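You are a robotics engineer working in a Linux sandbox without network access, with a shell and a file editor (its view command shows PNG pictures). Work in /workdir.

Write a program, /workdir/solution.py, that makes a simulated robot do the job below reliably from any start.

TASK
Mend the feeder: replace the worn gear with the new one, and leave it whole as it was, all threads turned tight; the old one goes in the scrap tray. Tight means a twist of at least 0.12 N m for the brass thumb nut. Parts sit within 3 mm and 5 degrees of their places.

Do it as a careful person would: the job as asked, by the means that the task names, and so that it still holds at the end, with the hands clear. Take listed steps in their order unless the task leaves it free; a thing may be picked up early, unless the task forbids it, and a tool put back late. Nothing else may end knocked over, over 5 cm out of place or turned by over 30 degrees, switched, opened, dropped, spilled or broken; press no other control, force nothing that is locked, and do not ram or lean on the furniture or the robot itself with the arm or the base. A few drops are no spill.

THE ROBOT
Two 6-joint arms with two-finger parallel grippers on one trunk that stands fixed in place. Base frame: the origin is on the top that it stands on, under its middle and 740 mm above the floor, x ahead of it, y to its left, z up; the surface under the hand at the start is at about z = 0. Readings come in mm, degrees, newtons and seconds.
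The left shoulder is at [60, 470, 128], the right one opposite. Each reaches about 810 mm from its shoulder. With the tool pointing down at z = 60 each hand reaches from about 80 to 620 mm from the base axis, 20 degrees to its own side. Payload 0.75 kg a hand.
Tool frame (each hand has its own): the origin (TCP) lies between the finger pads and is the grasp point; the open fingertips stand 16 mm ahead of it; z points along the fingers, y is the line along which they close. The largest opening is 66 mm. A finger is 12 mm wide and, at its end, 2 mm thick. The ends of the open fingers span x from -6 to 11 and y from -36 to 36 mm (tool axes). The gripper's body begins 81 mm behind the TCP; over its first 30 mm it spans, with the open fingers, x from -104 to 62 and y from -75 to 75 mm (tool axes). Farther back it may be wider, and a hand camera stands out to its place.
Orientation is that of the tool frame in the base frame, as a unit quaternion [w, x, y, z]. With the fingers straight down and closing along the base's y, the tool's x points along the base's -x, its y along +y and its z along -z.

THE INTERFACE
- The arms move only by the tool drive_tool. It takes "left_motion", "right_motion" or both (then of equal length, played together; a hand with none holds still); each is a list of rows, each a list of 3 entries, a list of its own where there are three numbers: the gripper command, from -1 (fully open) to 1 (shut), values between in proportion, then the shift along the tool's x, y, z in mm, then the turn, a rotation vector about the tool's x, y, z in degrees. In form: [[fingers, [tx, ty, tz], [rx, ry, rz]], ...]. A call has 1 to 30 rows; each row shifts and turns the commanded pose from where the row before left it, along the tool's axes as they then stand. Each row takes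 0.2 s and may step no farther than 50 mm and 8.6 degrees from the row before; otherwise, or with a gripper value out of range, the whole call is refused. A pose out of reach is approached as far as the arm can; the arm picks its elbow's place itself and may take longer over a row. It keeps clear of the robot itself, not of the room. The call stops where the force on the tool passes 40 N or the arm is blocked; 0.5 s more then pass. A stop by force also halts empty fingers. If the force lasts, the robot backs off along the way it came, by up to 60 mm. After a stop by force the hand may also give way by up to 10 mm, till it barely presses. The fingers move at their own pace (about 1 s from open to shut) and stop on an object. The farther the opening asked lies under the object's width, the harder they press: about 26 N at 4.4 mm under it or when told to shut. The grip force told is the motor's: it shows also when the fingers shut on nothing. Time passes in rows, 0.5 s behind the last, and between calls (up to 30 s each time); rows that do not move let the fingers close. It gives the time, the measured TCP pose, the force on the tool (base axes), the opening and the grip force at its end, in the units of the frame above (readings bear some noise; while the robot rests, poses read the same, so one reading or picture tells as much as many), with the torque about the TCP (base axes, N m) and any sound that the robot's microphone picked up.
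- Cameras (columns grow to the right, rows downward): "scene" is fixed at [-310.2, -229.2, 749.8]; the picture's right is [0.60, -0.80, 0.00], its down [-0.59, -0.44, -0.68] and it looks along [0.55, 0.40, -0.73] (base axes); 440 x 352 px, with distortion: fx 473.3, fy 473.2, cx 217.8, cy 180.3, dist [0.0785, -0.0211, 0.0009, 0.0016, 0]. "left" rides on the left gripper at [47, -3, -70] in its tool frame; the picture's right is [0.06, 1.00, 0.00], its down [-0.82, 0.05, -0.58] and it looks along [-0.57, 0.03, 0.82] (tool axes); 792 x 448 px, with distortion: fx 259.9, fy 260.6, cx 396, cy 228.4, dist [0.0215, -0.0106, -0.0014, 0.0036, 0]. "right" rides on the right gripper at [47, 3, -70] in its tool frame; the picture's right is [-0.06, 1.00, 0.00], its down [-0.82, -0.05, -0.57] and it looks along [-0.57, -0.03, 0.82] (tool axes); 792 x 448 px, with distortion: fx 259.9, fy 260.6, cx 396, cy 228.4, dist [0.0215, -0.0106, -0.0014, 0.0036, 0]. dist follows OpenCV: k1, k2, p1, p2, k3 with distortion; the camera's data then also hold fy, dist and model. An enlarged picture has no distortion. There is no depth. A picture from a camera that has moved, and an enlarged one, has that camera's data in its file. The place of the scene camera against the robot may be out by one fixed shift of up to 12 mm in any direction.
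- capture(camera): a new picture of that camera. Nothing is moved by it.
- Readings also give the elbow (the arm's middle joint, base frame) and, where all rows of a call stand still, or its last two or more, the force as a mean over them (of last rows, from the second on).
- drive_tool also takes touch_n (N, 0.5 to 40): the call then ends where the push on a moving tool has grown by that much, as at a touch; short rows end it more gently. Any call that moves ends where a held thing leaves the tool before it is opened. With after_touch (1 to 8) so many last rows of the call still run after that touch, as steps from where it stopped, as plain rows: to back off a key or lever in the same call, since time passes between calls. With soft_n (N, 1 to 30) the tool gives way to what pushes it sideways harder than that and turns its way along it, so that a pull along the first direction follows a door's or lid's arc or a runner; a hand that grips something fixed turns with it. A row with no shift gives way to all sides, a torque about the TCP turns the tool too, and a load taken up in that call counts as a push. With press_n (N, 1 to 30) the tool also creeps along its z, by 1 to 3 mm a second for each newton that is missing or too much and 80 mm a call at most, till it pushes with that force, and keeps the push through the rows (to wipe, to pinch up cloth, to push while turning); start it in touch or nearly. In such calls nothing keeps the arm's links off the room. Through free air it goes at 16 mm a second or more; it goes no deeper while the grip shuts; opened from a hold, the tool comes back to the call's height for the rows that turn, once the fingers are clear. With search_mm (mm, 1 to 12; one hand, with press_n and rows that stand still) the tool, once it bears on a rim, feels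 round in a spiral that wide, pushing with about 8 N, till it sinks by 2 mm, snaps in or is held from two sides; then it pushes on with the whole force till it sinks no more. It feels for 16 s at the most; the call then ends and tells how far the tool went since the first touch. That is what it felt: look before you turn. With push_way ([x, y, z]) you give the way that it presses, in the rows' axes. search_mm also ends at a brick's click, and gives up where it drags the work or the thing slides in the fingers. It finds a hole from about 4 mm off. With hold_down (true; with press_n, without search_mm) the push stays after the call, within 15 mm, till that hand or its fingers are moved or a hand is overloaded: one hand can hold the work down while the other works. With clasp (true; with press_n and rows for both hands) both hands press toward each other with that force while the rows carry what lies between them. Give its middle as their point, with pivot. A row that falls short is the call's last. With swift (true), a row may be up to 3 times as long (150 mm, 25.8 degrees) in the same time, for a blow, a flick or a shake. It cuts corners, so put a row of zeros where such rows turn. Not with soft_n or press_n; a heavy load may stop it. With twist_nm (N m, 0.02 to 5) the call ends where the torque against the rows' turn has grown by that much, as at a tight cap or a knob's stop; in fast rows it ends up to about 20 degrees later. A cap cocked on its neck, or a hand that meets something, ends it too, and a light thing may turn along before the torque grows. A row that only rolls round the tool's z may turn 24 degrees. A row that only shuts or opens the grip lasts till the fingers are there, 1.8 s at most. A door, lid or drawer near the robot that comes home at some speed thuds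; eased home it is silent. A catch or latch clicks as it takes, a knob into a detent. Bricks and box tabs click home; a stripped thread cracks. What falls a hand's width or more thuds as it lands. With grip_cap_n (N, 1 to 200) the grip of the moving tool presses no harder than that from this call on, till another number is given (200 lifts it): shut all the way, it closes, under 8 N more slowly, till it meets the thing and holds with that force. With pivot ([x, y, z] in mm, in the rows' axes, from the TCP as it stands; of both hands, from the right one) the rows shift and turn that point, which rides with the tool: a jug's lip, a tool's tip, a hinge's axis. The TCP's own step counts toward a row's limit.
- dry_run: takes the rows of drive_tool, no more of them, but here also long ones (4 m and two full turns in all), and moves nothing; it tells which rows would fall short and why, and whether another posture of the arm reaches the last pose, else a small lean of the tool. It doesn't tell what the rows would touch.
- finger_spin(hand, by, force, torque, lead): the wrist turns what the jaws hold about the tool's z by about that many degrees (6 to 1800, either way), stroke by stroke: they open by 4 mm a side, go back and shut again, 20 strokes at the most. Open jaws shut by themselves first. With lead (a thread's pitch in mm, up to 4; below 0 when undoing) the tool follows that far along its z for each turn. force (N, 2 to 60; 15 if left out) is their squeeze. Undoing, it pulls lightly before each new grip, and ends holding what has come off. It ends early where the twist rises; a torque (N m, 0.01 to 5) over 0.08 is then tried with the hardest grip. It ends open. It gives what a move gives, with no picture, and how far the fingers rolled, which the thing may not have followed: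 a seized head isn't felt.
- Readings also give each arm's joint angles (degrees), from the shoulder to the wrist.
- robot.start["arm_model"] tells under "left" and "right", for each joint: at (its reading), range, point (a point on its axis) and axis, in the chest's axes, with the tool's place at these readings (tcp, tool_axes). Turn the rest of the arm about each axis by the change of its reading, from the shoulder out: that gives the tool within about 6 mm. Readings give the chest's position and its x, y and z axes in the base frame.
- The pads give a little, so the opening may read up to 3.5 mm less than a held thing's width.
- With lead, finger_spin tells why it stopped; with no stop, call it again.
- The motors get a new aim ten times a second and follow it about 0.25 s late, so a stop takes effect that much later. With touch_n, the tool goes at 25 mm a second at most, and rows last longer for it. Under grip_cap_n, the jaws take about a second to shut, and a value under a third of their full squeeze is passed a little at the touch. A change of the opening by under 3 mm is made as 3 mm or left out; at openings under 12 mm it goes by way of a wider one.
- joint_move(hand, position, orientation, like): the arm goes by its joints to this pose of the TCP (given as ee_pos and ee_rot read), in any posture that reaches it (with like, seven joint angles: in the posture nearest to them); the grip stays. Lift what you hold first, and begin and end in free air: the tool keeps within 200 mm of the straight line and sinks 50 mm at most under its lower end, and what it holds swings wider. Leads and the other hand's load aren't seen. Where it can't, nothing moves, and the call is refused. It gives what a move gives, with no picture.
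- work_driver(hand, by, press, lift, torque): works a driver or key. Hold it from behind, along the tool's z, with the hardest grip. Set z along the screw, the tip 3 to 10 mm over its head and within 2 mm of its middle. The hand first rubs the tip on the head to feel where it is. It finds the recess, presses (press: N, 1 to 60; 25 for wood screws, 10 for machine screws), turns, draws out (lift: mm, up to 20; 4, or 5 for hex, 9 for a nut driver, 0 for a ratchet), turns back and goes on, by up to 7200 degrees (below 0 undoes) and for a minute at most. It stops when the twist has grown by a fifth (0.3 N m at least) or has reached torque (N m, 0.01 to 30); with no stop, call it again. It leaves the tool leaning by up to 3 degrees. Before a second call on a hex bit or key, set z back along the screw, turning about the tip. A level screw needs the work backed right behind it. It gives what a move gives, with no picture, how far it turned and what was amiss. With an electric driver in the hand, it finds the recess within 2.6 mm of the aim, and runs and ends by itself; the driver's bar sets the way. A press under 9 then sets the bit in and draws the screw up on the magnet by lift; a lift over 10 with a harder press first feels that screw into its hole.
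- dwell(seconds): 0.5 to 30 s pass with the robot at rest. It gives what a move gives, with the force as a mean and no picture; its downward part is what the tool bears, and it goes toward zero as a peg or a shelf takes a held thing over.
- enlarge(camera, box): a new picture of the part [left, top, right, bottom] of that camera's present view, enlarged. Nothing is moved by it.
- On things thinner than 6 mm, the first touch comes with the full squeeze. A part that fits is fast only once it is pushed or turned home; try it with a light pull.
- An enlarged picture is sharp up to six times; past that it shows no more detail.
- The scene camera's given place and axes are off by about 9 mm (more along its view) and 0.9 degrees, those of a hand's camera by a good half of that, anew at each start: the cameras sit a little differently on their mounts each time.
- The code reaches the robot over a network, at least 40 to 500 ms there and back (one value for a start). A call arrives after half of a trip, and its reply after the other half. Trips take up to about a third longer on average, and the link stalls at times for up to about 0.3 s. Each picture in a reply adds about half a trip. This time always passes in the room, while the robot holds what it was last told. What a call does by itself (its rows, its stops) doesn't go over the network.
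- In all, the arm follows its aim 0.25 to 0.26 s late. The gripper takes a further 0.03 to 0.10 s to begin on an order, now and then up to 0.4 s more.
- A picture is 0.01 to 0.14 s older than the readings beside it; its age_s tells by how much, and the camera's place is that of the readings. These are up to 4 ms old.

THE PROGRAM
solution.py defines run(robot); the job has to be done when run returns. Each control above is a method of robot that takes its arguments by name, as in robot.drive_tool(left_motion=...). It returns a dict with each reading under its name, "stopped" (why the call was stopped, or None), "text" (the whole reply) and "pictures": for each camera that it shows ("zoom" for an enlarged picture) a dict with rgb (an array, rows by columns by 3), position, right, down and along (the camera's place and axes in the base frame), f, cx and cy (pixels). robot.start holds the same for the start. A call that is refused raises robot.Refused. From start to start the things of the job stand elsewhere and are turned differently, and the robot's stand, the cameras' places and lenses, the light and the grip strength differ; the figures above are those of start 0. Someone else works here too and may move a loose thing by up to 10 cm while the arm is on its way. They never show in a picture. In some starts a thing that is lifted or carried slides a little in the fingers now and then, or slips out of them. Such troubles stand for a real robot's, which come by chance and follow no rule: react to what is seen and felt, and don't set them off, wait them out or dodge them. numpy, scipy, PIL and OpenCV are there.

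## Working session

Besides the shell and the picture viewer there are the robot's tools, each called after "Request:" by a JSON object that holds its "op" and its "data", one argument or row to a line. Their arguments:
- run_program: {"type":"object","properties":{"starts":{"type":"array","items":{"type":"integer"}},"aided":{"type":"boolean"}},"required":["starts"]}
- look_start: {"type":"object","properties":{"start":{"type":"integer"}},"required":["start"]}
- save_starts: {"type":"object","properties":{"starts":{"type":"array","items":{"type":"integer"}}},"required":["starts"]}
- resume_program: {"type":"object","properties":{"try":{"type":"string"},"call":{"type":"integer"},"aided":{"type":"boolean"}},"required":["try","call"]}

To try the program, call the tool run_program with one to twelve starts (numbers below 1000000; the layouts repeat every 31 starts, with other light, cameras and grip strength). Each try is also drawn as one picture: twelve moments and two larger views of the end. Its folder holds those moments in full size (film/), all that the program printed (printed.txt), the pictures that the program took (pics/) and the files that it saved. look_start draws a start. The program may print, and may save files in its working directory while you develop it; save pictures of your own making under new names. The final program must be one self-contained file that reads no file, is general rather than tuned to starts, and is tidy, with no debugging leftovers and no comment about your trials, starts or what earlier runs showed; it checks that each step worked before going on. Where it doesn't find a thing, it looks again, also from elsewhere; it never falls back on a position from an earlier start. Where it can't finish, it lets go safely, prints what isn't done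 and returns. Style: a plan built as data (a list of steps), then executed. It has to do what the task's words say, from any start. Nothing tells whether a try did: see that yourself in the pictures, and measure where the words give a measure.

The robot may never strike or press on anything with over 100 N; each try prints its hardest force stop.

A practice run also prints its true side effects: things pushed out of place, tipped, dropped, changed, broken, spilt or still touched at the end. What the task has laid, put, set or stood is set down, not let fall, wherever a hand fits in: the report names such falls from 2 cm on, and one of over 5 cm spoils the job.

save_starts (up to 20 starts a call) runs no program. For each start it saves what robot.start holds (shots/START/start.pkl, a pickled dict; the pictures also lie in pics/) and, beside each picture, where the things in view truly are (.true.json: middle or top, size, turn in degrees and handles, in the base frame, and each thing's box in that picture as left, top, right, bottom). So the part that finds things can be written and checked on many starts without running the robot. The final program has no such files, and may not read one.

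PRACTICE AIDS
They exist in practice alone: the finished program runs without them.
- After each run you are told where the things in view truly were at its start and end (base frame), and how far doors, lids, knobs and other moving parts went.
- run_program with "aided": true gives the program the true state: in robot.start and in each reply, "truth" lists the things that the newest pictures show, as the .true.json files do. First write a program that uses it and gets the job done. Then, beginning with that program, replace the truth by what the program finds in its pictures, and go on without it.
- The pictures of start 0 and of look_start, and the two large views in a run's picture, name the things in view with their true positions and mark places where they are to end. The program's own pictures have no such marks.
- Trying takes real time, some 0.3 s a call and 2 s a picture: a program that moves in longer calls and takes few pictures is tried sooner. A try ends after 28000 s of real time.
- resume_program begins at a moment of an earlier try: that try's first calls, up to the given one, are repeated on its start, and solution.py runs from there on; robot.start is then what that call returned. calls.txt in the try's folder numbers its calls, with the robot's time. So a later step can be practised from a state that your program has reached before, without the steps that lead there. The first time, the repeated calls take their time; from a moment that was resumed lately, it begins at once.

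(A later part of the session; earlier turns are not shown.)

```bash
cd /workdir; cat src/f_bench.py
```

```text
# ---------------------------------------------------------------- getting about and looking

TRAVEL = 165.0                      # height of the TCP on its ways
OVERVIEW = 300.0
OVERVIEW_PLACES = [(30, 250), (190, 290), (150, 100)]
PERCHES = [(x, y, 58) for x in (-26, 0, 26) for y in (-16, 16)] + [(x, 0, 86) for x in (-28, 0, 28)]
PROPS = [(0, 0, 58), (65, 0, 5), (-65, 0, 5), (0, 50, 5), (0, -50, 5)]      # where a long part may lean on the feeder
SLOPE = 0.36                        # how far a standing leaflet leans back for each mm of height


class Bench:
    """Both arms, the things on the table, and the ways between them."""

    def __init__(self, robot):
        self.arms = [Arm(robot, side) for side in ("left", "right")]
        self.things = {thing.name: thing for thing in make_things()}
        self.feeder, self.tray = self.things["feeder"], self.things["scrap tray"]
        for thing in self.things.values():
            if thing.seat is not None and thing.name != "new gear":
                thing.on, thing.local = self.feeder, thing.seat
        self.chart, self.shots, self.assemblies = Chart(), [], {}
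        self.retries = 0                # of the present step; each looks from a little elsewhere
        self.troubles = Trouble, robot.Refused, np.linalg.LinAlgError

    def placed(self):
        return [t for t in self.things.values() if t.local is not None and (t.on is not self.feeder or self.found)]

    @property
    def found(self):
        return self.feeder.local is not None

    # ---- ways

    def front(self, y):
        """The x of whatever stands on the table beyond the feeder, as the leaflet may."""
        feeder = self.feeder.pose if self.feeder.found_at is None else self.feeder.found_at
        return self.chart.front(y, feeder[0, 3] + 85)

    def beyond(self, pose):
        return self.found and pose[0, 3] > self.front(pose[1, 3])

    def clearance(self, tool):
        """How far the hand's body stays from the table, the mast, the arms' bases, the feeder and the leaflet."""
        x, y, z = apply(tool, HAND).T
        posts = [(0, 0, 22, 1000), (0, 0, 52, 70)]
        posts += [(*arm.shoulder[:2], radius, top) for arm in self.arms for radius, top in ((125, 45), (80, 200))]
        gaps = [z + 15, x + SLOPE * z + 60]
        if self.found:
            gaps.append(self.front(y) + SLOPE * z - x)
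            if tool[2, 3] < 60:
                gaps.append(np.full(len(x), self.assembly().distance(apply(inv(self.feeder.pose) @ tool, HAND))))
        gaps += [np.maximum(np.hypot(x - px, y - py) - radius, z - top) for px, py, radius, top in posts]
        return float(np.min(gaps))

    def finger_room(self, thing, tool, opening):
        """How far the open fingers stay from all else on their last way to a loose thing."""
        points = np.vstack([apply(tool @ shift(z=-back), finger_points(opening)) for back in (0, 25, 50)])
        shapes = {self.feeder: self.assembly(), self.tray: TRAY_WALLS}
        gaps = [shapes.get(other, other.shape).distance(apply(inv(other.pose), points))
                for other in self.placed() if other.on is None and other is not thing]
        low = points[points[:, 2] < thing.spot[2] + BOARD_HEIGHT + 2]
        board = cdist(low[:, :2], apply(thing.pose, thing.board)[:, :2]).min(1, initial=np.inf)
        table = points[:, 2].min() - min(thing.spot[2], BOARD_HEIGHT) + 7
        return min(*gaps, table, board.min(initial=np.inf) - 0.3 * (board < 1.5).sum())

    def in_tray(self, thing):
        return thing.on is None and np.abs((inv(self.tray.pose) @ thing.centre)[:3, 3] / [48, 38, 22]).max() < 1

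    def cost(self, arm, tool):
        """How awkward a pose is for an arm; infinite if it cannot come down to it from above."""
        joints = arm.posture(tool)
        if joints is None or arm.posture(shift(z=max(0, 140 - tool[2, 3])) @ tool) is None:
            return np.inf
        cramped = 10 * max(0, joints[2] - 152) + 0.05 * abs(joints[5]) + max(0, abs(joints[5]) - 150)
        return 3 * max(0, 22 - self.clearance(tool)) + cramped

    def travel(self, arm, goal):
        """Up, across round the mast, and down to the goal; the other arm makes way first."""
        for other in self.arms:
            if other is not arm and other.sign * other.pose[1, 3] < 370:
                self.go_home(other)
        self.cross(arm, goal)

    def squeeze(self, arm, tool):
        """By how much a hand on its way, with what it holds, comes too near the mast or the leaflet."""
        load = [apply(arm.held.local, arm.held.shape.corners)] if arm.held else []
        x, y, z = apply(tool, np.vstack([HAND, *load])).T
        leaflet = (self.front(y) + SLOPE * z - x).min() if self.found else np.inf
        return 2 * max(0, 34 - np.hypot(x, y).min()) + max(0, 15 - leaflet)

    def cross(self, arm, goal):
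        ends = [arm.above(T, TRAVEL - T[2, 3]) for T in (arm.pose, goal)]
        first, last = (T if arm.posture(plumb(T)) is None else plumb(T) for T in ends)
        x, y, z = (first[:3, 3] + last[:3, 3]) / 2
        vias = [(max(x, out), arm.sign * max(arm.sign * y, 60), z) for out in (170, 220)]
        vias += [(170, T[1, 3], z) for T in (first, last)]
        least, best = np.inf, None
        for way in [[]] + [[frame(via, T[:3, :3]) for T in (first, last)] for via in vias]:
            route = [ends[0], first, *way, last, ends[1], goal]
            try:
                path = arm.line(route, 35)
            except Unreachable:
                continue
            squeeze = sum(self.squeeze(arm, arm.forward(joints + arm.bias)[0]) for joints in path)
            if squeeze + 0.1 * len(path) < least:
                least, best = squeeze + 0.1 * len(path), route
            if not squeeze:
                break
        if best is None:
            raise Unreachable(f"the {arm.side} arm has no way to a place")
        DEBUG("    route", least, len(best), goal[:3, 3]) if least > 8 else 0
        arm.move(*best, speed=35)

    def go_home(self, arm):
        self.cross(arm, shift(200, 400 * arm.sign, OVERVIEW) @ DOWN)

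    def unfold(self, arm):
        """Rise over the leaflet, leaning the tool outward where the reach is short, and go home."""
        pose = arm.pose
        outward = unit(np.cross(pose[:3, 3] - arm.shoulder, [0, 0, 1]))
        raised = [shift(*pose[:2, 3], max(pose[2, 3], OVERVIEW)) @ turn(*(outward * angle)) @ frame(rot=pose[:3, :3])
                  for angle in range(0, 60, 5)]
        arm.move(next((goal for goal in raised if arm.posture(goal) is not None), pose))
        arm.move(shift(200, 400 * arm.sign, OVERVIEW) @ DOWN)

    def hidden(self, eye, point):
        """How many of eight points round a point beside the feeder are hidden by it."""
        if not self.found or point[2] > 30:
            return 0
        eye, *points = apply(inv(self.feeder.pose), [eye[:3, 3], *(point + np.c_[circle(12, n=8), np.full(8, 8)])])
        return (self.assembly().hit(eye, points - eye)[0] < 1).sum()

    def watch(self, arm, point, height, side=(0, 0, 0)):
        """Go where the hand's camera sees this point from that much above it, and aslant if a side is given."""
        options = []
        height += 8 * self.retries
        for yaw in range(12 * self.retries % 30, 360, 30):
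            for back in (0.2, 0.35, 0.5, 0.7):
                tool = shift(*point) @ turn(z=yaw) @ shift(-back * (height + 70) + 47, 0, height) @ DOWN
                eye = tool @ arm.camera
                poor = 40 * back + 10 * self.hidden(eye, point) - 120 * unit(eye[:3, 3] - point) @ side
                if not any(side) or self.clearance(tool) > 8:
                    options.append((self.cost(arm, tool) + poor, tool))
        for cost, tool in sorted(options, key=lambda option: option[0])[:6]:
            if np.isfinite(cost):
                with suppress(Unreachable):
                    self.travel(arm, tool)
                    return True
        return False

    def nearest_arm(self, pose):
        return min(self.arms, key=lambda arm: norm(pose[:2, 3] - arm.shoulder[:2]))

    # ---- looking

    def assembly(self):
        """The feeder with the parts that are on it, as one shape."""
        parts = tuple(thing for thing in self.things.values() if thing.on is self.feeder)
        if parts not in self.assemblies:
            self.assemblies[parts] = joined([(FEEDER, np.eye(4))] + [(part.shape, part.seat) for part in parts])
        return self.assemblies[parts]

    def scenery(self, shot, leave_out=()):
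        """The fingers and the known things as (shape, pose) in a shot's frame; the hollow tray is a backdrop."""
        world, tool = inv(shot.eye), inv(shot.arm.camera)
        scenery = [(shot.fingers, tool)]
        for thing in self.placed():
            if thing not in leave_out and thing.on is shot.arm:
                scenery.append((thing.shape, tool @ thing.local))
            elif thing not in leave_out and thing.on not in self.arms:
                scenery.append((thing.shape, world @ thing.pose @ shift(z=-26 * (thing is self.tray))))
        return scenery

    def search_feeder(self, shot, guess, slack):
        """The feeder's pose in a shot, from a guess that may be off by slack (mm) and by several degrees."""
        parts = [thing for thing in self.things.values() if thing.on is self.feeder]
        others, deck = self.scenery(shot, [self.feeder, *parts]), shift(z=60)
        best, middles = (guess, 0.0), [guess]
        for tilts in ([(0, 0)], circle(4, n=4), circle(8, n=8)):
            guesses = [middle @ deck @ turn(x, y, yaw) @ inv(deck)
                       for middle in middles for x, y in tilts for yaw in range(-8, 9, 4)]
            fit = shot.view.locate(self.assembly(), guesses, slack, [10, 10, 10, 5, 5, 8], others, deck, 3)
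            best = max(best, fit, key=lambda fit: fit[1])
            if best[1] > 0.7:
                break
            middles = [guess, frame(best[0][:3, 3], guess[:3, :3])]
        return best[0]

    def look_at_feeder(self, arm, slack=0.0):
        """Measure where the feeder stands; it may be off by slack (mm)."""
        feeder, was = self.feeder, self.feeder.local
        shot = Shot.of(arm, apply(was, FEEDER.corners), slack + 3)
        seen = inv(arm.eye) @ level(was, 0)
        if slack:
            seen = self.search_feeder(shot, seen, slack)
            feeder.local = arm.eye @ seen
        seen, share, covariance = shot.view.fit(FEEDER, seen, [5, 5, 3, 1.5, 1.5, 3], self.scenery(shot, [feeder]),
                                                about=shift(z=60))
        DEBUG("  feeder", slack, share, twist(inv(was) @ arm.eye @ seen), "at", (arm.eye @ seen)[:3, 3], KEEP(shot, feeder, seen))
        feeder.local = was
        if share < (0.55 if slack else 0.72):
            if slack:
                raise Lost(feeder)
            return self.look_at_feeder(arm, 20)
        learn_bias(arm, seen, covariance)
        feeder.local = arm.eye @ seen
        return shot

    def look_at(self, arm, thing, slack, shot=None):
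        """Measure where a thing stands; it may be off by slack (mm)."""
        if thing is self.feeder:
            return self.look_at_feeder(arm, slack)
        shot = shot or Shot.of(arm, apply(thing.pose, thing.shape.corners), slack + 3)
        angles = np.linspace(-0.5, 0.5, 5) * slack if thing.period or 20 < lean(thing.pose) < 160 else [0]
        about = inv(thing.pose) @ shift(*thing.centre[:3, 3])
        guesses = [inv(arm.eye) @ thing.pose @ about @ turn(z=angle) @ inv(about) for angle in angles]
        terms = [5, 5, 5, 1, 1, 5], self.scenery(shot, [thing]), about
        seen, share, _ = sharpen(shot.view, thing.shape, shot.view.locate(thing.shape, guesses, slack, *terms), *terms)
        DEBUG("  " + thing.name, slack, share, twist(inv(thing.pose) @ arm.eye @ seen), "at", (arm.eye @ seen)[:3, 3], KEEP(shot, thing, seen))
        if share < (0.6 if slack > 10 else 0.4):
            raise Lost(thing)
        if not thing.period:
            seen = seen @ turn(z=-heading(inv(thing.pose) @ arm.eye @ seen))
        thing.put(thing.on, arm.eye @ seen)
        return shot

    def look_in_hand(self, arm):
        """Measure how the held thing sits between the fingers."""
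        thing = arm.held
        shot = Shot.of(arm, apply(thing.pose, thing.shape.corners), 6)
        pads = inv(thing.local) @ shift(z=12)
        guess, spread, others = inv(arm.camera) @ thing.local, [2, 0.4, 2, 0.7, 3, 0.7], self.scenery(shot, [thing])
        guess = recede(guess, thing, -thing.farther)
        fit = shot.view.fit(thing.shape, guess, spread, others, (20, 12, 8, 5, 3, 2.5), about=pads)
        if fit[1] < 0.7:
            guesses = [guess @ pads @ turn(y=angle) @ inv(pads) for angle in range(-20, 21, 5)]
            fit = max(fit, shot.view.locate(thing.shape, guesses, 6, spread, others, pads), key=lambda fit: fit[1])
        seen, share, _ = sharpen(shot.view, thing.shape, fit, spread, others, pads)
        if not thing.period:
            seen = seen @ turn(z=-heading(inv(guess) @ seen))
        seen = recede(seen, thing, thing.farther)
        DEBUG("  in hand", thing.name, share, twist(shift(z=-12) @ arm.camera @ seen @ pads), KEEP(shot, thing, seen))
        if share > 0.35:
            thing.local = arm.camera @ seen
        return share > 0.35

    def overlook(self, offset=(0, 0)):
        """Take pictures of the whole work area from above."""
        self.shots = []
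        for arm in self.arms:
            for x, y in np.add(OVERVIEW_PLACES, offset):
                self.travel(arm, shift(x, y * arm.sign, OVERVIEW) @ DOWN)
                if not arm.held and arm.asked < WIDEST:
                    arm.grip(WIDEST)
                self.shots.append(Shot(arm, [198, 0, 594, 224]))
                DEBUG("  overview", KEEP(self.shots[-1], None, None))
            arm.table_tint = commonest_tint([shot for shot in self.shots if shot.arm is arm])

    def match(self, shot, thing, spot, slack, rest, tilt=3, yaw=0.0, keep=1):
        """How well a picture shows the thing lying so near a spot, how much of its outline agrees, and its pose."""
        shape = self.assembly() if thing is self.feeder else thing.shape
        others = self.scenery(shot, [thing] + [part for part in self.things.values() if part.on is thing])
        view, about = shot.view, inv(rest.pose) @ shift(*rest.centre)
        period = 360 if rest.angle % 180 else thing.period
        yaws = yaw + np.arange(0, period or 1, 12 if thing.period else 20)
        for slack, keep in ((slack, keep), (0.15 * thing.radius + 2, 1)):
            guesses = [inv(shot.eye) @ shift(*spot) @ turn(z=yaw) @ rest.pose for yaw in yaws]
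            seen, share, _ = view.locate(shape, guesses, slack, [10, 10, 10, tilt, tilt, 8], others, about, keep)
            spot = shot.ground(view.project(apply(seen, thing.middle)), spot[2] + rest.centre[2]) - rest.centre
            yaws = heading(shot.eye @ seen @ inv(rest.pose)) + np.array([-6, 0, 6] if period else [0])
        shown, whole = (view.outline(shape, seen, hiding)[3].sum() for hiding in (others, ()))
        seen_part = view.inside(view.project(apply(seen, shape.corners))).mean() * min(1, 1.5 * shown / (whole + 1))
        if shape is LEVER:                      # its slim outline may fit along any straight edge
            share *= min(1, shot.colour_share(thing, seen, others) / 0.6)
        return share * seen_part ** 0.5, (2 * share - 1) * shown, shot.eye @ seen

    def mistaken(self, thing, pose):
        """Whether what looks like a part in this pose is another part, which is known to be there."""
        middle = apply(pose, thing.middle)
        return any(norm(middle[:2] - other.centre[:2, 3]) < 10 and abs(middle[2] - other.centre[2, 3]) < 11
                   for other in self.placed() if other is not thing and other.period == thing.period == 0)

    def likeliest(self, thing, matches):
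        """The best matches as (score, pose); those beyond the bare table, where the leaflet stands, come last."""
        best = []
        for score, _, pose in sorted(matches, key=lambda match: -match[0]):
            distinct = thing is self.feeder or all(apart(pose, better) > 25 for _, better in best)
            if score > 0.55 and distinct and not self.mistaken(thing, pose):
                DEBUG("  sighting", thing.name, score, pose[:3, 3], heading(pose), lean(pose))
                best.append((score, pose))
        return sorted(best[:5], key=lambda sighting: self.beyond(sighting[1]))

    def sightings(self, thing, rests):
        """Poses in which the overview pictures may show a thing."""
        known = [other for other in self.placed() if other not in (thing, self.tray)]
        matches = []
        for shot in self.shots:
            eye = shot.eye[:3, 3]
            for x, y, z in shot.spots(thing)[:3 if thing.colour else 20]:
                sight = unit([x, y, z] - eye)
                hidden = any(norm(np.cross(other.centre[:3, 3] - eye, sight)) < min(other.radius + 6, 30)
                             for other in known)
                if not (hidden and thing.seat is not None):
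                    matches += [self.match(shot, thing, (x, y, 0), 0.7 * thing.radius + 4, rest) for rest in rests]
            shot.view.coarse.clear()
        return self.likeliest(thing, matches)

    def sightings_at_feeder(self, thing, rests, spots, slack):
        """Poses in which a part may lie loose near these spots of the feeder."""
        thing.local = None
        arm = self.nearest_arm(self.feeder.pose)
        if not (rests and self.watch(arm, self.feeder.centre[:3, 3], 170)):
            return []
        self.look_at_feeder(arm, 25)
        shot = Shot.of(arm, apply(self.feeder.pose, FEEDER.corners), slack + 10)
        DEBUG("  at feeder", KEEP(shot, None, None))
        return self.likeliest(thing, [self.match(shot, thing, spot, slack, rest, 12)
                                      for spot in apply(self.feeder.pose, spots) for rest in rests])

    def odd_sightings(self, thing):
        """Poses near which a part may lean on something."""
        if not thing.period:
            return self.sightings(thing, thing.tumbles[:3]) + self.sightings_at_feeder(thing, thing.tumbles, PROPS, 45)
        if not thing.colour:
            return self.sightings_at_feeder(thing, thing.tumbles, PROPS, 45)
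        poses = [shift(x, y) @ thing.distinct[0].pose for shot in self.shots for x, y, _ in shot.spots(thing)]
        return self.likeliest(thing, [(0.6, 0, pose) for pose in poses if not self.beyond(pose)])

    def candidates(self, thing):
        """Poses in which a thing may lie; the doubtful ones wait until all ways of lying have been tried."""
        searches = [lambda: self.sightings(thing, thing.distinct[:1])]
        if thing.seat is not None:
            searches += [lambda: self.sightings(thing, thing.distinct[1:]),
                         lambda: self.sightings_at_feeder(thing, thing.distinct, PERCHES, 18),
                         lambda: self.odd_sightings(thing)]
        doubtful = []
        for score, pose in (sighting for search in searches for sighting in search()):
            at_feeder = thing.seat is not None and apart(pose @ shift(*thing.middle), self.feeder.pose) < 100
            if score < (0.9 if at_feeder else 0.7 if thing.long else 0):
                doubtful.append((score, pose))
            else:
                yield pose
        yield from (pose for _, pose in sorted(doubtful, key=lambda sighting: -sighting[0]))

    def refit(self, shot, thing, poses, tilt, keep=2):
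        """The best fit to a picture from about these poses, with the length of outline that it bears out."""
        others, guesses = self.scenery(shot, [thing]), [inv(shot.eye) @ pose for pose in poses]
        seen, share, _ = shot.view.locate(thing.shape, guesses, 15, [5, 5, 5, tilt, tilt, tilt], others,
                                          shift(*thing.middle), keep)
        return shot.eye @ seen, (2 * share - 1) * shot.view.outline(thing.shape, seen, others)[3].sum()

    def cross_check(self, arm, thing, shot, rivals):
        """A long part may have one outline in several poses. Gives the one that also fits from both sides."""
        across = unit(np.cross(thing.pose[:3, :3] @ thing.long_axis, [0, 0, 1]))
        shots = [shot] + [Shot.of(arm, [thing.centre[:3, 3]], thing.radius + 35)
                          for side in (across, -across) if self.watch(arm, thing.centre[:3, 3], 130, side)]
        for poses in carve(thing, shots) if thing.colour and len(shots) > 1 else ():
            for first, shot in enumerate(shots):
                pose, _ = self.refit(shot, thing, poses, 8, 3)
                for other in np.roll(shots, -first - 1):
                    pose, _ = self.refit(other, thing, [pose], 5)
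                rivals.append(pose)
        totals = [sum(self.refit(shot, thing, [pose], 3)[1] for shot in shots) for pose in rivals]
        DEBUG("  cross", np.array(sorted([(round(t), round(lean(r))) for t, r in zip(totals, rivals)])[::-1][:8]).ravel(), len(rivals), [KEEP(shot, thing, inv(shot.eye) @ rivals[np.argmax(totals)]) for shot in shots[1:] if rivals])
        if max(totals, default=0) < 60 * len(shots):
            raise Lost(thing)
        return rivals[np.argmax(totals)]

    def identify(self, arm, thing, slack):
        """Tell how a loose thing lies; it may be off by slack (mm)."""
        shot = Shot.of(arm, [thing.centre[:3, 3]], thing.radius + slack)
        tilt = 12 if thing.spot[2] > 30 else 8 if thing.long else 3         # it may lean on something
        yaw = heading(thing.pose @ inv(thing.rest_in(thing.pose).pose))
        matches = [self.match(shot, thing, thing.spot + [0, 0, rise], slack / part, rest, tilt, yaw, 3)
                   for rest in thing.distinct for part, rise in ((1, 0), (3, 0), (2, BOARD_HEIGHT))]
        tumbled = [self.match(shot, thing, thing.spot, slack / 2, rest, 12, yaw, 2) for rest in thing.tumbles]
        plain = max(length for _, length, _ in matches)         # a round part leans only if that fits much better
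        matches += [match for match in tumbled if thing.long or match[0] > 0.75 and match[1] > 1.4 * plain]
        score, most, pose = max(matches, key=lambda fit: (not self.mistaken(thing, fit[2]), fit[0] > 0.55, fit[1]))
        DEBUG("  identify", thing.name, np.array([m[:2] for m in sorted(matches,key=lambda m:-m[1])[:6]]).T.ravel(), pose[:3, 3], lean(pose), KEEP(shot, thing, inv(arm.eye) @ pose))
        if score > (0.75 if self.beyond(pose) else 0.55):
            thing.put(None, thing.trued(pose))
        elif self.beyond(thing.pose) or not thing.colour:
            raise Lost(thing)
        if thing.long:
            rivals = [pose for score, length, pose in matches if score > 0.55 and length > 0.6 * most and
                      apply(pose, thing.shape.corners)[:, 2].min() > -9]
            thing.put(None, thing.trued(self.cross_check(arm, thing, shot, rivals)))
        else:
            self.look_at(arm, thing, 3, shot)

    def confirm(self, thing, pose):
        """Go and look from two distances whether the thing lies about there; a drawing of it does not agree."""
        thing.put(None, pose)
        arm = self.nearest_arm(pose)
        try:
            if not self.watch(arm, thing.centre[:3, 3], 150):
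                return False
            self.look_at_feeder(arm, 40) if thing is self.feeder else self.identify(arm, thing, 36)
            if thing.seat is None:
                return True
            before, ceiling = thing.centre, 100 if apart(thing.centre, self.feeder.pose) < 70 else 20
            if not (-10 < thing.spot[2] < ceiling + 6 and self.watch(arm, before[:3, 3], 100)):
                return False
            shot = self.look_at(arm, thing, 10)
        except Lost:
            return False
        agrees = norm((thing.centre - before)[:3, 3]) < 8 and -10 < thing.spot[2] < ceiling
        if thing.mark:
            thing.put(None, arm.eye @ right_way_up(shot.view, thing, inv(arm.eye) @ thing.pose))
        thing.board = Shot.of(arm, [thing.spot], thing.radius + 25).board_beside(thing)
        return agrees and not self.mistaken(thing, thing.pose)

    def on_its_peg(self, thing):
        """Go and look whether a part that was last known over its peg is on it."""
        if thing.seat is None or thing.local is None or apart(thing.pose, self.feeder.pose @ thing.seat) > 12:
            return False
        arm, seat = self.nearest_arm(thing.pose), self.feeder.pose @ thing.seat
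        thing.on, thing.local = None, None
        if not self.watch(arm, seat[:3, 3], 90):
            return False
        self.look_at_feeder(arm, 25)
        thing.on, thing.local = self.feeder, thing.seat
        try:
            self.look_at(arm, thing, 12)
        except Lost:
            return False
        return apart(thing.local, thing.seat) < 4

    def find(self, thing, fresh=True):
        """Look for a thing all over the work area, and again from other places."""
        if self.on_its_peg(thing):
            return
        was = np.eye(4) if thing.local is None else thing.pose
        for offset in ((0, 0), (40, -40), (-30, 40)):
            thing.on, thing.local = None, None
            if fresh or any(offset):
                self.overlook(offset)
            if any(self.confirm(thing, pose) for pose in self.candidates(thing)):
                if thing.period == 180 and lean(thing.pose) < 20 and (inv(was) @ thing.pose)[0, 0] < 0:
                    thing.local = thing.pose @ turn(z=180)
                thing.found_at = thing.pose
                return self.redraw_chart()
        thing.local = None
        raise Trouble(f"the {thing.name} cannot be found")

    def redraw_chart(self):
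        for shot in self.shots:
            self.chart.note(shot, self.scenery(shot))
        self.chart.low = self.chart.bare.copy()
        for thing in (thing for thing in self.placed() if thing.on is None):
            off = np.abs(apply(inv(thing.centre), self.chart.points))
            self.chart.low |= (off < np.ptp(thing.shape.corners, axis=0) / 2 + 18).all(-1)

    def room_for(self, thing, poses):
        """For each pose on the table, how far the bare top reaches round the held thing and the open fingers."""
        taken = [apply(other.pose, np.vstack([other.shape.points[::7], other.middle + np.c_[circle(24), np.zeros(32)]]))
                 for other in self.placed() if other.on is None]
        hand = apply(thing.stance @ inv(thing.local), np.vstack([rim(-9, 9, -24, 24, 0), HAND]))
        footprint = np.vstack([apply(thing.stance, thing.shape.points), hand[hand[:, 2] < 30]])
        room, gaps = self.chart.room(np.vstack(taken)), np.inf
        for point in np.unique(np.round(footprint[:, :2] / 3), axis=0) * 3:
            gaps = np.minimum(gaps, room[self.chart.cells(poses[:, :2, :2] @ point + poses[:, :2, 3])])
        return gaps

    def regrip(self, thing, place):
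        """How awkward it will be to tip the held thing farther back from this place."""
        rest = thing.falls_to(thing.stance)
        pose = place @ level(thing.stance @ inv(rest.pose), 0) @ rest.pose
        return min((self.cost(thing.on, pose @ grip) for grip, release in rest.grips
                    if thing.falls_to(release @ inv(grip)).angle < rest.angle), default=0)

    def free_place(self, thing, arms):
        """A bare place on the table for the held thing where all these arms reach it, or None."""
        grid = [point for point in self.chart.points[::3, ::3].reshape(-1, 3)
                if all(190 < norm(point[:2] - arm.shoulder[:2]) < 545 for arm in arms)]
        spins = [turn(z=yaw)[:3, :3] for yaw in range(0, 360, 30)]
        poses = np.array([frame(point, spin) for spin in spins for point in grid])
        gaps = self.room_for(thing, poses)
        poses, gaps = poses[gaps > 5], gaps[gaps > 5]
        distances = np.linalg.norm(poses[:, :3, 3] - self.feeder.pose[:3, 3], axis=1)
        awkward = 2 * (20 - gaps).clip(0) + (115 - distances).clip(0) + 0.04 * distances
        awkward += 0.15 * (np.abs(poses[:, 0, 3] - 165) - 55).clip(0)    # away from the table's edge and the leaflet
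        awkward += 0.6 * (110 - np.linalg.norm(poses[:, :2, 3], axis=1)).clip(0)     # and from the mast
        for arm in arms:
            awkward += 0.2 * (260 - np.linalg.norm(poses[:, :2, 3] - arm.shoulder[:2], axis=1)).clip(0)
        least, best = np.inf, None
        for index in np.argsort(awkward):
            tool = poses[index] @ thing.stance @ inv(thing.local)
            if awkward[index] < least and self.clearance(tool) > 5:
                cost = awkward[index] + self.cost(thing.on, tool)
                cost += min(40, self.regrip(thing, poses[index])) if cost < least else 0
                least, best = (cost, poses[index]) if cost < least else (least, best)
        DEBUG("  place", thing.name, least, best is not None and (best[:2, 3], heading(best)))
        return best
```

```bash
cd /workdir; cat src/d_arm.py src/b_things.py
```

```text
# ---------------------------------------------------------------- one arm

JOINTS = [0, 1, 3, 4, 5, 6]          # the readings list a seventh joint that does not move
WIDEST = 66.0
EMPTY = 3.0                          # fingers that shut this far hold nothing
FINGERTIP = 16.1
FULL_GRIP = 200


class Trouble(Exception):
    """A step did not work out."""


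class Unreachable(Trouble):
    """There is no way for an arm to a place."""


class Lost(Trouble):
    """A thing is not where it was thought to be."""

    def __init__(self, thing, how="is not to be seen"):
        super().__init__(f"the {thing.name} {how}")
        self.thing = thing


class Arm:
    """Kinematics and closed-loop motion. Poses are the tool's true ones, as far as the camera has told."""

    def __init__(self, robot, side):
        self.robot, self.side = robot, side
        self.sign = 1 if side == "left" else -1
        model = robot.start["arm_model"][side]
        self.zero, self.stops, self.pivots, self.axes = (
            np.array(model[key], float)[JOINTS] for key in ("at", "range", "point", "axis"))
        self.axes = unit(self.axes)
        self.limits = self.stops + [4, -4]
        self.limits[2:5, 0], self.limits[3, 1] = (30, -100, 18), 100     # the elbow and the wrist stay bent one way
        self.chest = shift(*robot.start["chest position"])
        tool = Rotation.from_matrix(np.array(model["tool_axes"]).T).as_matrix()
        self.tool = frame(robot.start[side + "_ee_pos"] - self.chest[:3, 3], tool)
        self.shoulder = apply(self.chest, self.pivots[1])
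        self.lens = View(robot.start["pictures"][side])
        self.camera = inv(self.chest @ self.tool) @ self.lens.pose       # in the tool's frame
        self.bias = np.zeros(6)                                          # true minus read joint angles
        self.bias_spread = np.array([1.0, 1.0, 1.5, 2.5, 2.5, 1.5])
        self.friction = np.array([0.1, 0.6, 0.4, 0.15, 0.15, 0.15])      # half width of the dead band at 400 mm
        self.slack = np.zeros(6)                                         # where the aim lies in that band
        self.sag = np.zeros(6)                                           # aim minus reading in the band's middle
        self.asked, self.held, self.table_tint = WIDEST, None, np.zeros(2)
        self.read(robot.start)
        self.aim = self.joints.copy()

    def forward(self, joints):
        """The tool's pose at these joint angles, and its motion (mm, degrees) per degree of each."""
        T, axes, pivots = self.chest, [], []
        turns = Rotation.from_rotvec(self.axes * (joints - self.zero)[:, None], degrees=True).as_matrix()
        for axis, pivot, R in zip(self.axes, self.pivots, turns):
            axes.append(T[:3, :3] @ axis)
            pivots.append(apply(T, pivot))
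            T = T @ frame(pivot - R @ pivot, R)
        T, axes = T @ self.tool, np.array(axes)
        return T, np.vstack([np.radians(np.cross(axes, T[:3, 3] - pivots)).T, axes.T])

    @staticmethod
    def gap(goal, pose):
        return np.r_[goal[:3, 3] - pose[:3, 3], rotvec(goal @ inv(pose))]

    def inverse(self, goal, joints):
        """Joint angles near the given ones that reach the goal, or None."""
        for _ in range(30):
            pose, jacobian = self.forward(joints)
            step = np.linalg.lstsq(jacobian, self.gap(goal, pose), rcond=None)[0]
            joints = joints + step * min(1, 25 / (np.abs(step[:5]).max() + 1e-9))
            if np.abs(step).max() < 1e-2:
                return joints
        return None

    def posture(self, goal):
        """Joint angles within their ranges that reach the goal with the elbow up, or None."""
        way = goal[:3, 3] - self.shoulder
        joints = np.array([np.degrees(np.arctan2(-self.sign * way[1], way[0])), 15, 85, 0, 80, 0])
        joints[5] = -self.sign * heading(inv(self.forward(joints)[0]) @ goal)
        joints = self.inverse(goal, joints)
        if joints is None:
            return None
        joints[5] = wrap(joints[5])
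        return joints if self.within(self.limits, joints) else None

    def within(self, limits, joints):
        return np.abs(np.clip(joints - self.bias, *limits.T) - (joints - self.bias)).max() < 1

    def read(self, reply):
        w, x, y, z = reply[self.side + "_ee_rot"]
        told = frame(reply[self.side + "_ee_pos"], Rotation.from_quat([x, y, z, w]).as_matrix())
        joints = np.array(reply[self.side + "_joint angles"])[JOINTS]
        pose, jacobian = self.forward(joints)
        self.joints = joints + np.linalg.lstsq(np.vstack([jacobian, np.eye(6)]),
                                               np.r_[self.gap(told, pose), np.zeros(6)], rcond=None)[0]
        self.opening = reply[self.side + "_grip_width"]
        self.push = reply[self.side + "_force"][2]
        self.torque = told[:3, 2] @ reply[self.side + "_wrist_torque"]

    @property
    def pose(self):
        return self.forward(self.joints + self.bias)[0]

    @property
    def eye(self):
        return self.pose @ self.camera

    @property
    def load(self):
        """The shoulder's friction grows with the arm's extension."""
        return np.array([1, norm(self.pose[:2, 3] - self.shoulder[:2]) / 400, 1, 1, 1, 1])

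    @property
    def play(self):
        return self.friction * self.load

    def above(self, goal, height, way=np.eye(3)[2]):
        """The goal raised by that height, or by as much of it as the arm reaches."""
        while height > 0 and self.posture(shift(*(height * way)) @ goal) is None:
            height -= 5
        return shift(*(max(0, height) * way)) @ goal

    def short_of(self, goal, distance):
        return self.above(goal, distance, -goal[:3, 2])

    def send(self, steps, aim, **options):
        """Play rows that end at this aim. Returns why the robot stopped early, if it did."""
        rows = [[1 - 2 * self.asked / WIDEST, step[:3], step[3:]] for step in np.round(steps, 4).tolist()]
        joints = self.joints
        reply = self.robot.drive_tool(**{self.side + "_motion": rows}, **options)
        self.read(reply)
        self.slack = np.clip(self.slack + (aim - self.aim) - (self.joints - joints), -self.play, self.play)
        self.aim = aim.copy()
        if reply["stopped"]:
            DEBUG("    STOPPED", reply["stopped"], self.pose[:3, 3])
            self.aim, self.slack = self.joints.copy(), np.zeros(6)
        elif "out of reach" in reply["text"] and np.round(steps, 4).any():   # the remaining rows were not played
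            self.aim, self.slack = self.joints + self.sag, np.zeros(6)
            raise Unreachable(f"a place is out of the {self.side} arm's reach")
        if self.held and self.opening < EMPTY:
            thing, self.held = self.held, None
            thing.put(None, thing.pose)
            raise Lost(thing, "slipped out of the fingers")
        return reply["stopped"]

    def drive(self, aims, **options):
        """Play joint aims, one a row where a row can go that far."""
        path, steps = [self.aim], []
        for aim in aims:
            last = path[-1]
            whole = twist(inv(self.forward(last)[0]) @ self.forward(aim)[0])
            count = int(max(norm(whole[:3]) / 48, norm(whole[3:]) / 8.3)) + 1
            path += [last + (aim - last) * (k + 1) / count for k in range(count)]
        poses = [self.forward(aim)[0] for aim in path]
        steps = [twist(inv(a) @ b) for a, b in zip(poses, poses[1:])]
        for first in range(0, len(steps), 30):
            stopped = self.send(steps[first:first + 30], path[min(first + 30, len(steps))], **options)
            if stopped:
                return stopped
        return None

    def follow(self, path, **options):
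        """Drive along read joint angles; each aim leads its joint by the friction's dead band."""
        aims, slack, previous, play = [], self.slack, self.joints, self.play
        for joints in path:
            change = joints - previous
            slack = slack + (np.sign(change) * play - slack) * (np.abs(change) / 0.12).clip(0, 1)
            aims.append(joints + (self.aim - self.joints) + (slack - self.slack))
            previous = joints
        return self.drive(aims, **options)

    def leg(self, joints, goal, speed):
        """Joint angles along the straight way to a goal, the wrist rolling whichever way round it can."""
        begin = self.forward(joints)[0]
        way, change = goal[:3, 3] - begin[:3, 3], inv(begin) @ goal
        tilt = lean(change) * unit(np.cross([0, 0, 1], change[:3, 2]))
        nearest = heading(inv(turn(*tilt)) @ change)
        far = norm(way) > 50 or norm([*tilt, nearest]) > 10
        for spin in sorted([nearest, nearest - 360, nearest + 360], key=abs)[:3 if far else 1]:
            count, path = int(np.ceil(max(norm(way) / speed, norm([*tilt, spin]) / 7.5, 1))), [joints]
            for k in np.arange(1, count + 1) / count:
                path.append(self.inverse(shift(*(k * way)) @ begin @ turn(*(k * tilt)) @ turn(z=k * spin), path[-1]))
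                if path[-1] is None or not self.within(self.stops, path[-1]):
                    break
            else:
                return path[1:]
        raise Unreachable(f"a place is out of the {self.side} arm's reach")

    def line(self, goals, speed):
        """Read joint angles along straight ways through the goals, at up to speed mm a row."""
        path = [self.joints + self.bias]
        for goal in goals:
            path += self.leg(path[-1], goal, speed)
        return [joints - self.bias for joints in path[1:]]

    def move(self, *goals, speed=30.0):
        if self.follow(self.line(goals, speed)):
            raise Trouble(f"the {self.side} arm met something on its way")

    def rise(self, height, speed=6.0):
        self.move(shift(z=height) @ self.pose, speed=speed)

    def nod(self, depth):
        """Sink by the shoulder alone, which leaves the sticking joints of the wrist at rest."""
        drop = -self.forward(self.joints + self.bias)[1][2, 1]
        return self.follow([self.joints + [0, depth / drop, 0, 0, 0, 0]])

    def lower(self, depth, force=5.0, step=2.0):
        """Go down by that depth, or until something bears the hand with that force. True at a touch."""
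        floor, free, short = self.pose[2, 3] - depth, None, 0.0
        while self.pose[2, 3] > floor:
            height = self.pose[2, 3]
            if self.nod(step) if depth < 12 else self.follow(self.line([shift(z=-step) @ self.pose], step)):
                return True
            sunk = height - self.pose[2, 3]
            short = max(0.0, short + step - sunk) if sunk < step / 2 else 0.0
            free = min(self.push, 6.0) if free is None else free
            DEBUG("    lower", self.pose[:3, 3], self.push)
            if (short > 0 and self.push > max(free, 2.0) + force) or self.push > free + 3 * force or short > 14:
                return True
        return False

    def ease(self):
        """Take back the load that the joints have taken up since the tool was last settled in free air."""
        self.drive([self.joints + self.sag] * 2)
        self.slack = np.zeros(6)

    def settle(self, goal, point=(0, 0, 12), across=0.8, along=2.0, tilt=1.0, tries=10):
        """Nudge the tool until its point is at the goal's; small errors are left to the light joints."""
        start = self.aim - self.joints
        for attempt in range(tries + 1):
            pose, jacobian = self.forward(self.joints + self.bias)
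            miss = self.gap(goal @ shift(*point), pose @ shift(*point))
            good = norm(miss[:2]) < across and abs(miss[2]) < along and norm(miss[3:]) < tilt
            blocked = self.push > 20 or (np.abs(self.aim - self.joints - start) > 2 * self.play + 1.0).any()
            if good or blocked or attempt == tries:
                self.sag = self.sag if blocked else self.aim - self.joints - self.slack
                DEBUG("    settle", attempt, "blocked" * int(blocked), miss) if not good else 0
                return miss
            jacobian[:3] += np.radians(np.cross(jacobian[3:].T, pose[:3, :3] @ point)).T
            care = np.array([4 / across, 4 / across, 1.5 / along, 1 / tilt, 1 / tilt, 2 / tilt])
            effort = np.diag([0.5, 4, 2, 1, 0.5, 0.5])
            for frozen in ([1, 2], [1], []):
                free = [j for j in range(6) if j not in frozen]
                step = np.zeros(6)
                step[free] = np.linalg.lstsq(np.vstack([jacobian * care[:, None], 0.3 * effort])[:, free],
                                             np.r_[miss * care, np.zeros(6)], rcond=None)[0]
                left = miss - jacobian @ step
                if abs(left[2]) < 0.8 * along and norm(left[3:]) < 0.7 * tilt:
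                    break
            if self.follow([self.joints + step] * 2):
                return self.gap(goal @ shift(*point), self.pose @ shift(*point))

    def roll(self, degrees, step=24.0, **options):
        """Turn the wrist alone, clockwise as seen from behind the tool."""
        count = int(abs(degrees) / (step + 1e-6)) + 1
        for rows in np.array_split(np.full(count, degrees / count), (count + 29) // 30):
            aim = self.aim - [0, 0, 0, 0, 0, self.sign * rows.sum()]
            stopped = self.send([[0, 0, 0, 0, 0, angle] for angle in rows], aim, **options)
            if stopped:
                return stopped
        return None

    def grip(self, opening, force=FULL_GRIP):
        """Open or shut the fingers and wait until they stand still."""
        self.asked, self.held = opening, None
        self.drive([self.aim], grip_cap_n=force)

    def measure_friction(self):
        """Rock the joints to and fro in free air to find their dead bands."""
        middle, swing, lags = self.aim.copy(), np.array([1.0, 2.0, -2.0, 1.5, 1.5, 1.5]), []
        for way in (1, -1, 1, -1, 1):
            self.drive([self.aim + (middle + way * swing - self.aim) * k / 3 for k in (1, 2, 3, 3)])
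            lags.append(way * np.sign(swing) * (self.aim - self.joints))
        self.friction = np.clip(0.9 * np.mean(lags[1:], 0) / self.load, 0.05, [0.3, 1.0, 0.9, 0.4, 0.4, 0.3])
        self.slack = np.sign(swing) * self.play
        DEBUG("friction", self.friction)


# The feeder's frame: origin on the table under the shaft, x along the cover towards the lever.
# A part's frame: origin at the foot of its bore (the cover: between its bores), axes as when fitted.

def feeder_shape():
    solids = [block("black", -55.3, 55.3, -45.25, 45.25, 0, 10.4, 1.5, foot=False),
              prism("teal", oblong(-43, 43, -29, 29, 6), 52, 58),
              block("teal", -29, 29, -15, 15, 14, 52, weight=0),
              block("teal", -47, 47, -15, 15, 10, 14, weight=0),
              block("teal", 28, 34, -25, -17, 58, 66.5, weight=0)]
    for x, y, top in ((0, 0, 72.1), (20, 19, 77.3)):
        solids += [prism("teal", circle(2.5, x, y, 8), 58, top - 1, weight=0),
                   prism("steel", circle(1.8, x, y, 16), top - 0.2, top)]
    for side in (1, -1):
        outward = shift(8, 0, 63.4) @ turn(x=-90 * side)
        solids += [block("teal", 3.2, 12.4, *sorted([12.5 * side, 29 * side]), 58, 67.8, 0.7),
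                   prism("brass", circle(4, n=6), 29, 33, outward, weight=0),
                   prism("white", circle(1.8, n=16), 33, 43.1, outward),
                   prism("teal", circle(6, 35 * side), 58, 80.2, crease=True),
                   prism("steel", circle(3, 35 * side, n=16), 80, 90.5),
                   cone("steel", 3, 2.05, 90.5, 92.4, 35 * side, crease=True)]
    return Shape(solids)


@lru_cache
def finger_shape(opening):
    """The ends of both fingers in the tool's frame."""
    root = np.array([[17.25, 22.1, -30], [-12.35, 22.1, -30], [-18.45, 4.5, -30], [17.25, 4.5, -30]])
    tip = np.array([[8.05, 1.8, 16.1], [-1.85, 1.8, 16.1], [-1.85, 0, 16.1], [8.05, 0, 16.1]])
    root, tip = root + [0, opening / 2, 0], tip + [0, opening / 2, 0]
    return Shape([Solid("finger", root, tip, foot=False),
                  Solid("finger", (root * [1, -1, 1])[::-1], (tip * [1, -1, 1])[::-1], foot=False)], spacing=0.6)


@lru_cache
def finger_points(opening):
    """Points all over both fingers in the tool's frame."""
    heights = [-81, -30, 16.1]
    bounds = [[-25, -18.5, -1.9], [25, 17.3, 8.1], [4.5, 4.5, 0], [42, 22.1, 1.8]]
    rims = [rim(*(np.interp(z, heights, bound) for bound in bounds), z, 6) for z in np.arange(16.1, -81, -5)]
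    points = np.vstack(rims) + [0, opening / 2, 0]
    return np.vstack([points, points * [1, -1, 1]])


BODY = np.vstack([rim(-35, 35, -75, 75, -81), rim(-104, 62, -25, 25, -81), rim(35, 62, -21, 21, -60),
                  rim(-35, 35, -35, 35, -200)])
HAND = np.vstack([BODY, rim(-19, 17, -38, 38, -30)])


def nut_shape(wheel):
    return Shape(wheel + [prism("brass", circle(7.4), 0, 5, crease=True)],
                 [(0, 0, 14, 3.3, 1), (0, 0, 0, 3.95, -1)], spacing=0.5)


def gear_shape(material):
    return Shape([cone(material, 8.0, 7.65, 0, 14, n=32, crease=True)],
                 [(0, 0, 14, 2.7, 1), (0, 0, 0, 2.7, -1)], spacing=0.5)


FEEDER = feeder_shape()
TRAY = Shape([prism("red", oblong(-55, 55, -45, 45, 8), 0, 22)], spacing=2)
TRAY_WALLS = Shape([block("red", *sides, 0, 22) for sides in
                    ((-55, -49, -43, 43), (49, 55, -43, 43), (-53, 53, -45, -39), (-53, 53, 39, 45))], spacing=10)
BOARD_HEIGHT = 9.0
NUT = nut_shape([prism("brass", circle(12.1), 5, 14, crease=True)])
FLUTED_NUT = nut_shape([prism("brass", circle(12.45, n=6), 5, 14, turn(z=15 * k), crease=True) for k in range(4)])
COVER = Shape([prism("grey", oblong(-43, 43, -15, 15, 6.2, 2), 0, 6), block("grey", -13, 13, -7, 7, 4, 18, 1.5)],
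              [(x, 0, z, 3.56, way) for x in (35, -35) for z, way in ((6, 1), (0, -1))])
LEVER = Shape([prism("orange", oblong(-6, 6, -63, 7, 4), 0, 20), prism("orange", oblong(-16, 0, -26, -12, 3), 15, 20),
               prism("steel", circle(2.35, -3.6, -19, 16), 20, 20.3),
               prism("steel", circle(5.5, -3.6, -19, 16), 3, 8, weight=0)],
              [(0, 0, 20, 2.9, 1), (0, 0, 0, 2.9, -1)])

# Some parts have much the same outline either way up. Each mark gives the height about which the part flips, the end
# that bears the mark (1 top, -1 foot, 0 neither), and how many times more the brightness ripples along its first lines
# than along its second.
ARC = circle(7.8, n=240)[np.arange(-37, 37)]
TEETH = (7, 0, 1, [np.c_[ARC, np.full(len(ARC), z)] for z in (3.5, 4.25, 5)],
         [np.c_[ARC, np.full(len(ARC), z)] for z in (9, 9.75, 10.5)])
BOSS = (9.5, -1, 5, [np.linspace((x, 5.4 * side, 0), (x, 8.8 * side, 0), 25) for x in (-1, 0, 1) for side in (1, -1)],
        [np.linspace((-1.7, y * side, 0), (1.7, y * side, 0), 25) for y in (5.3, 5.8, 9) for side in (1, -1)])
KNOB = (3, 1, 2.5, [np.linspace((x, -11, 17), (x, 11, 17), 60) for x in (-8, -4, 0, 4, 8)],
        [np.linspace((x, -11, 6), (x, 11, 6), 60) for x in (-25, -23, 23, 25)])
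```

```bash
cd /workdir; ls runs | tail -30; cat runs/065_start124/printed.txt; echo ----; cat runs/065_start121/printed.txt; echo; sed -n 270,330p runs/065_start124/calls.txt | cut -c1-260
```

```text
059_start90
060_start80
061_start74
062_start109
062_start110
062_start111
062_start112
062_start113
062_start114
062_start115
062_start116
062_start117
062_start118
062_start119
062_start120
063_start74
064_start74
065_start121
065_start122
065_start123
065_start124
065_start125
065_start126
065_start127
065_start128
065_start129
065_start130
065_start131
065_start132
066_start124
Trouble: the second nut slipped out of the fingers.
Trouble: the second nut slipped out of the fingers.
Trouble: the left arm met something on its way.
Trouble: the left arm met something on its way.
Trouble: the left arm met something on its way.
Trouble: the left arm met something on its way.
Trouble: the left arm met something on its way.
Trouble: the left arm met something on its way.
Trouble: the left arm met something on its way.
Not done: set_aside second nut; set_aside cover; set_aside lever; scrap worn gear; fit new gear; fit lever; fit cover; start_nut first nut; screw_down first nut; start_nut second nut; screw_down second nut; straighten cover; withdraw
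----
Trouble: the lever is not to be seen.
Trouble: a place is out of the left arm's reach.
Trouble: a place is out of the left arm's reach.
Trouble: a place is out of the left arm's reach.
Trouble: a place is out of the left arm's reach.
Trouble: a place is out of the left arm's reach.
Not done: fit lever; fit cover; start_nut first nut; screw_down first nut; start_nut second nut; screw_down second nut; straighten cover; withdraw

270 386.6 s enlarge
271 388.1 s drive_tool
272 389.1 s drive_tool
273 392.2 s drive_tool
274 393.0 s drive_tool
275 393.8 s drive_tool
276 394.6 s drive_tool
277 394.7 s enlarge
278 394.9 s enlarge
279 396.3 s drive_tool
280 397.3 s drive_tool
281 398.9 s drive_tool
282 399.9 s drive_tool
283 402.3 s drive_tool
284 403.1 s drive_tool
285 408.9 s drive_tool
286 408.9 s enlarge
287 409.6 s enlarge
288 411.2 s drive_tool
289 416.7 s drive_tool
290 416.7 s enlarge
291 418.9 s drive_tool
292 419.9 s drive_tool
293 420.0 s enlarge
294 421.8 s drive_tool
295 421.8 s enlarge
296 423.2 s drive_tool
297 425.4 s drive_tool
298 426.2 s drive_tool
299 427.2 s drive_tool
300 429.6 s drive_tool
301 430.3 s drive_tool
302 434.7 s drive_tool
303 436.1 s drive_tool
304 436.1 s enlarge
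305 438.6 s drive_tool
306 438.6 s enlarge
307 441.3 s drive_tool
308 441.4 s enlarge
309 444.6 s drive_tool
310 447.4 s drive_tool
311 447.5 s enlarge
312 449.9 s drive_tool
313 450.0 s enlarge
314 452.7 s drive_tool
315 452.8 s enlarge
316 486.0 s drive_tool
317 490.0 s drive_tool
318 490.1 s enlarge
319 498.3 s drive_tool
320 502.2 s drive_tool
321 502.3 s enlarge
322 510.4 s drive_tool
323 513.6 s drive_tool
324 513.7 s enlarge
325 520.3 s drive_tool
326 523.3 s drive_tool
327 523.4 s enlarge
328 528.9 s drive_tool
329 529.0 s enlarge
330 536.1 s drive_tool
```

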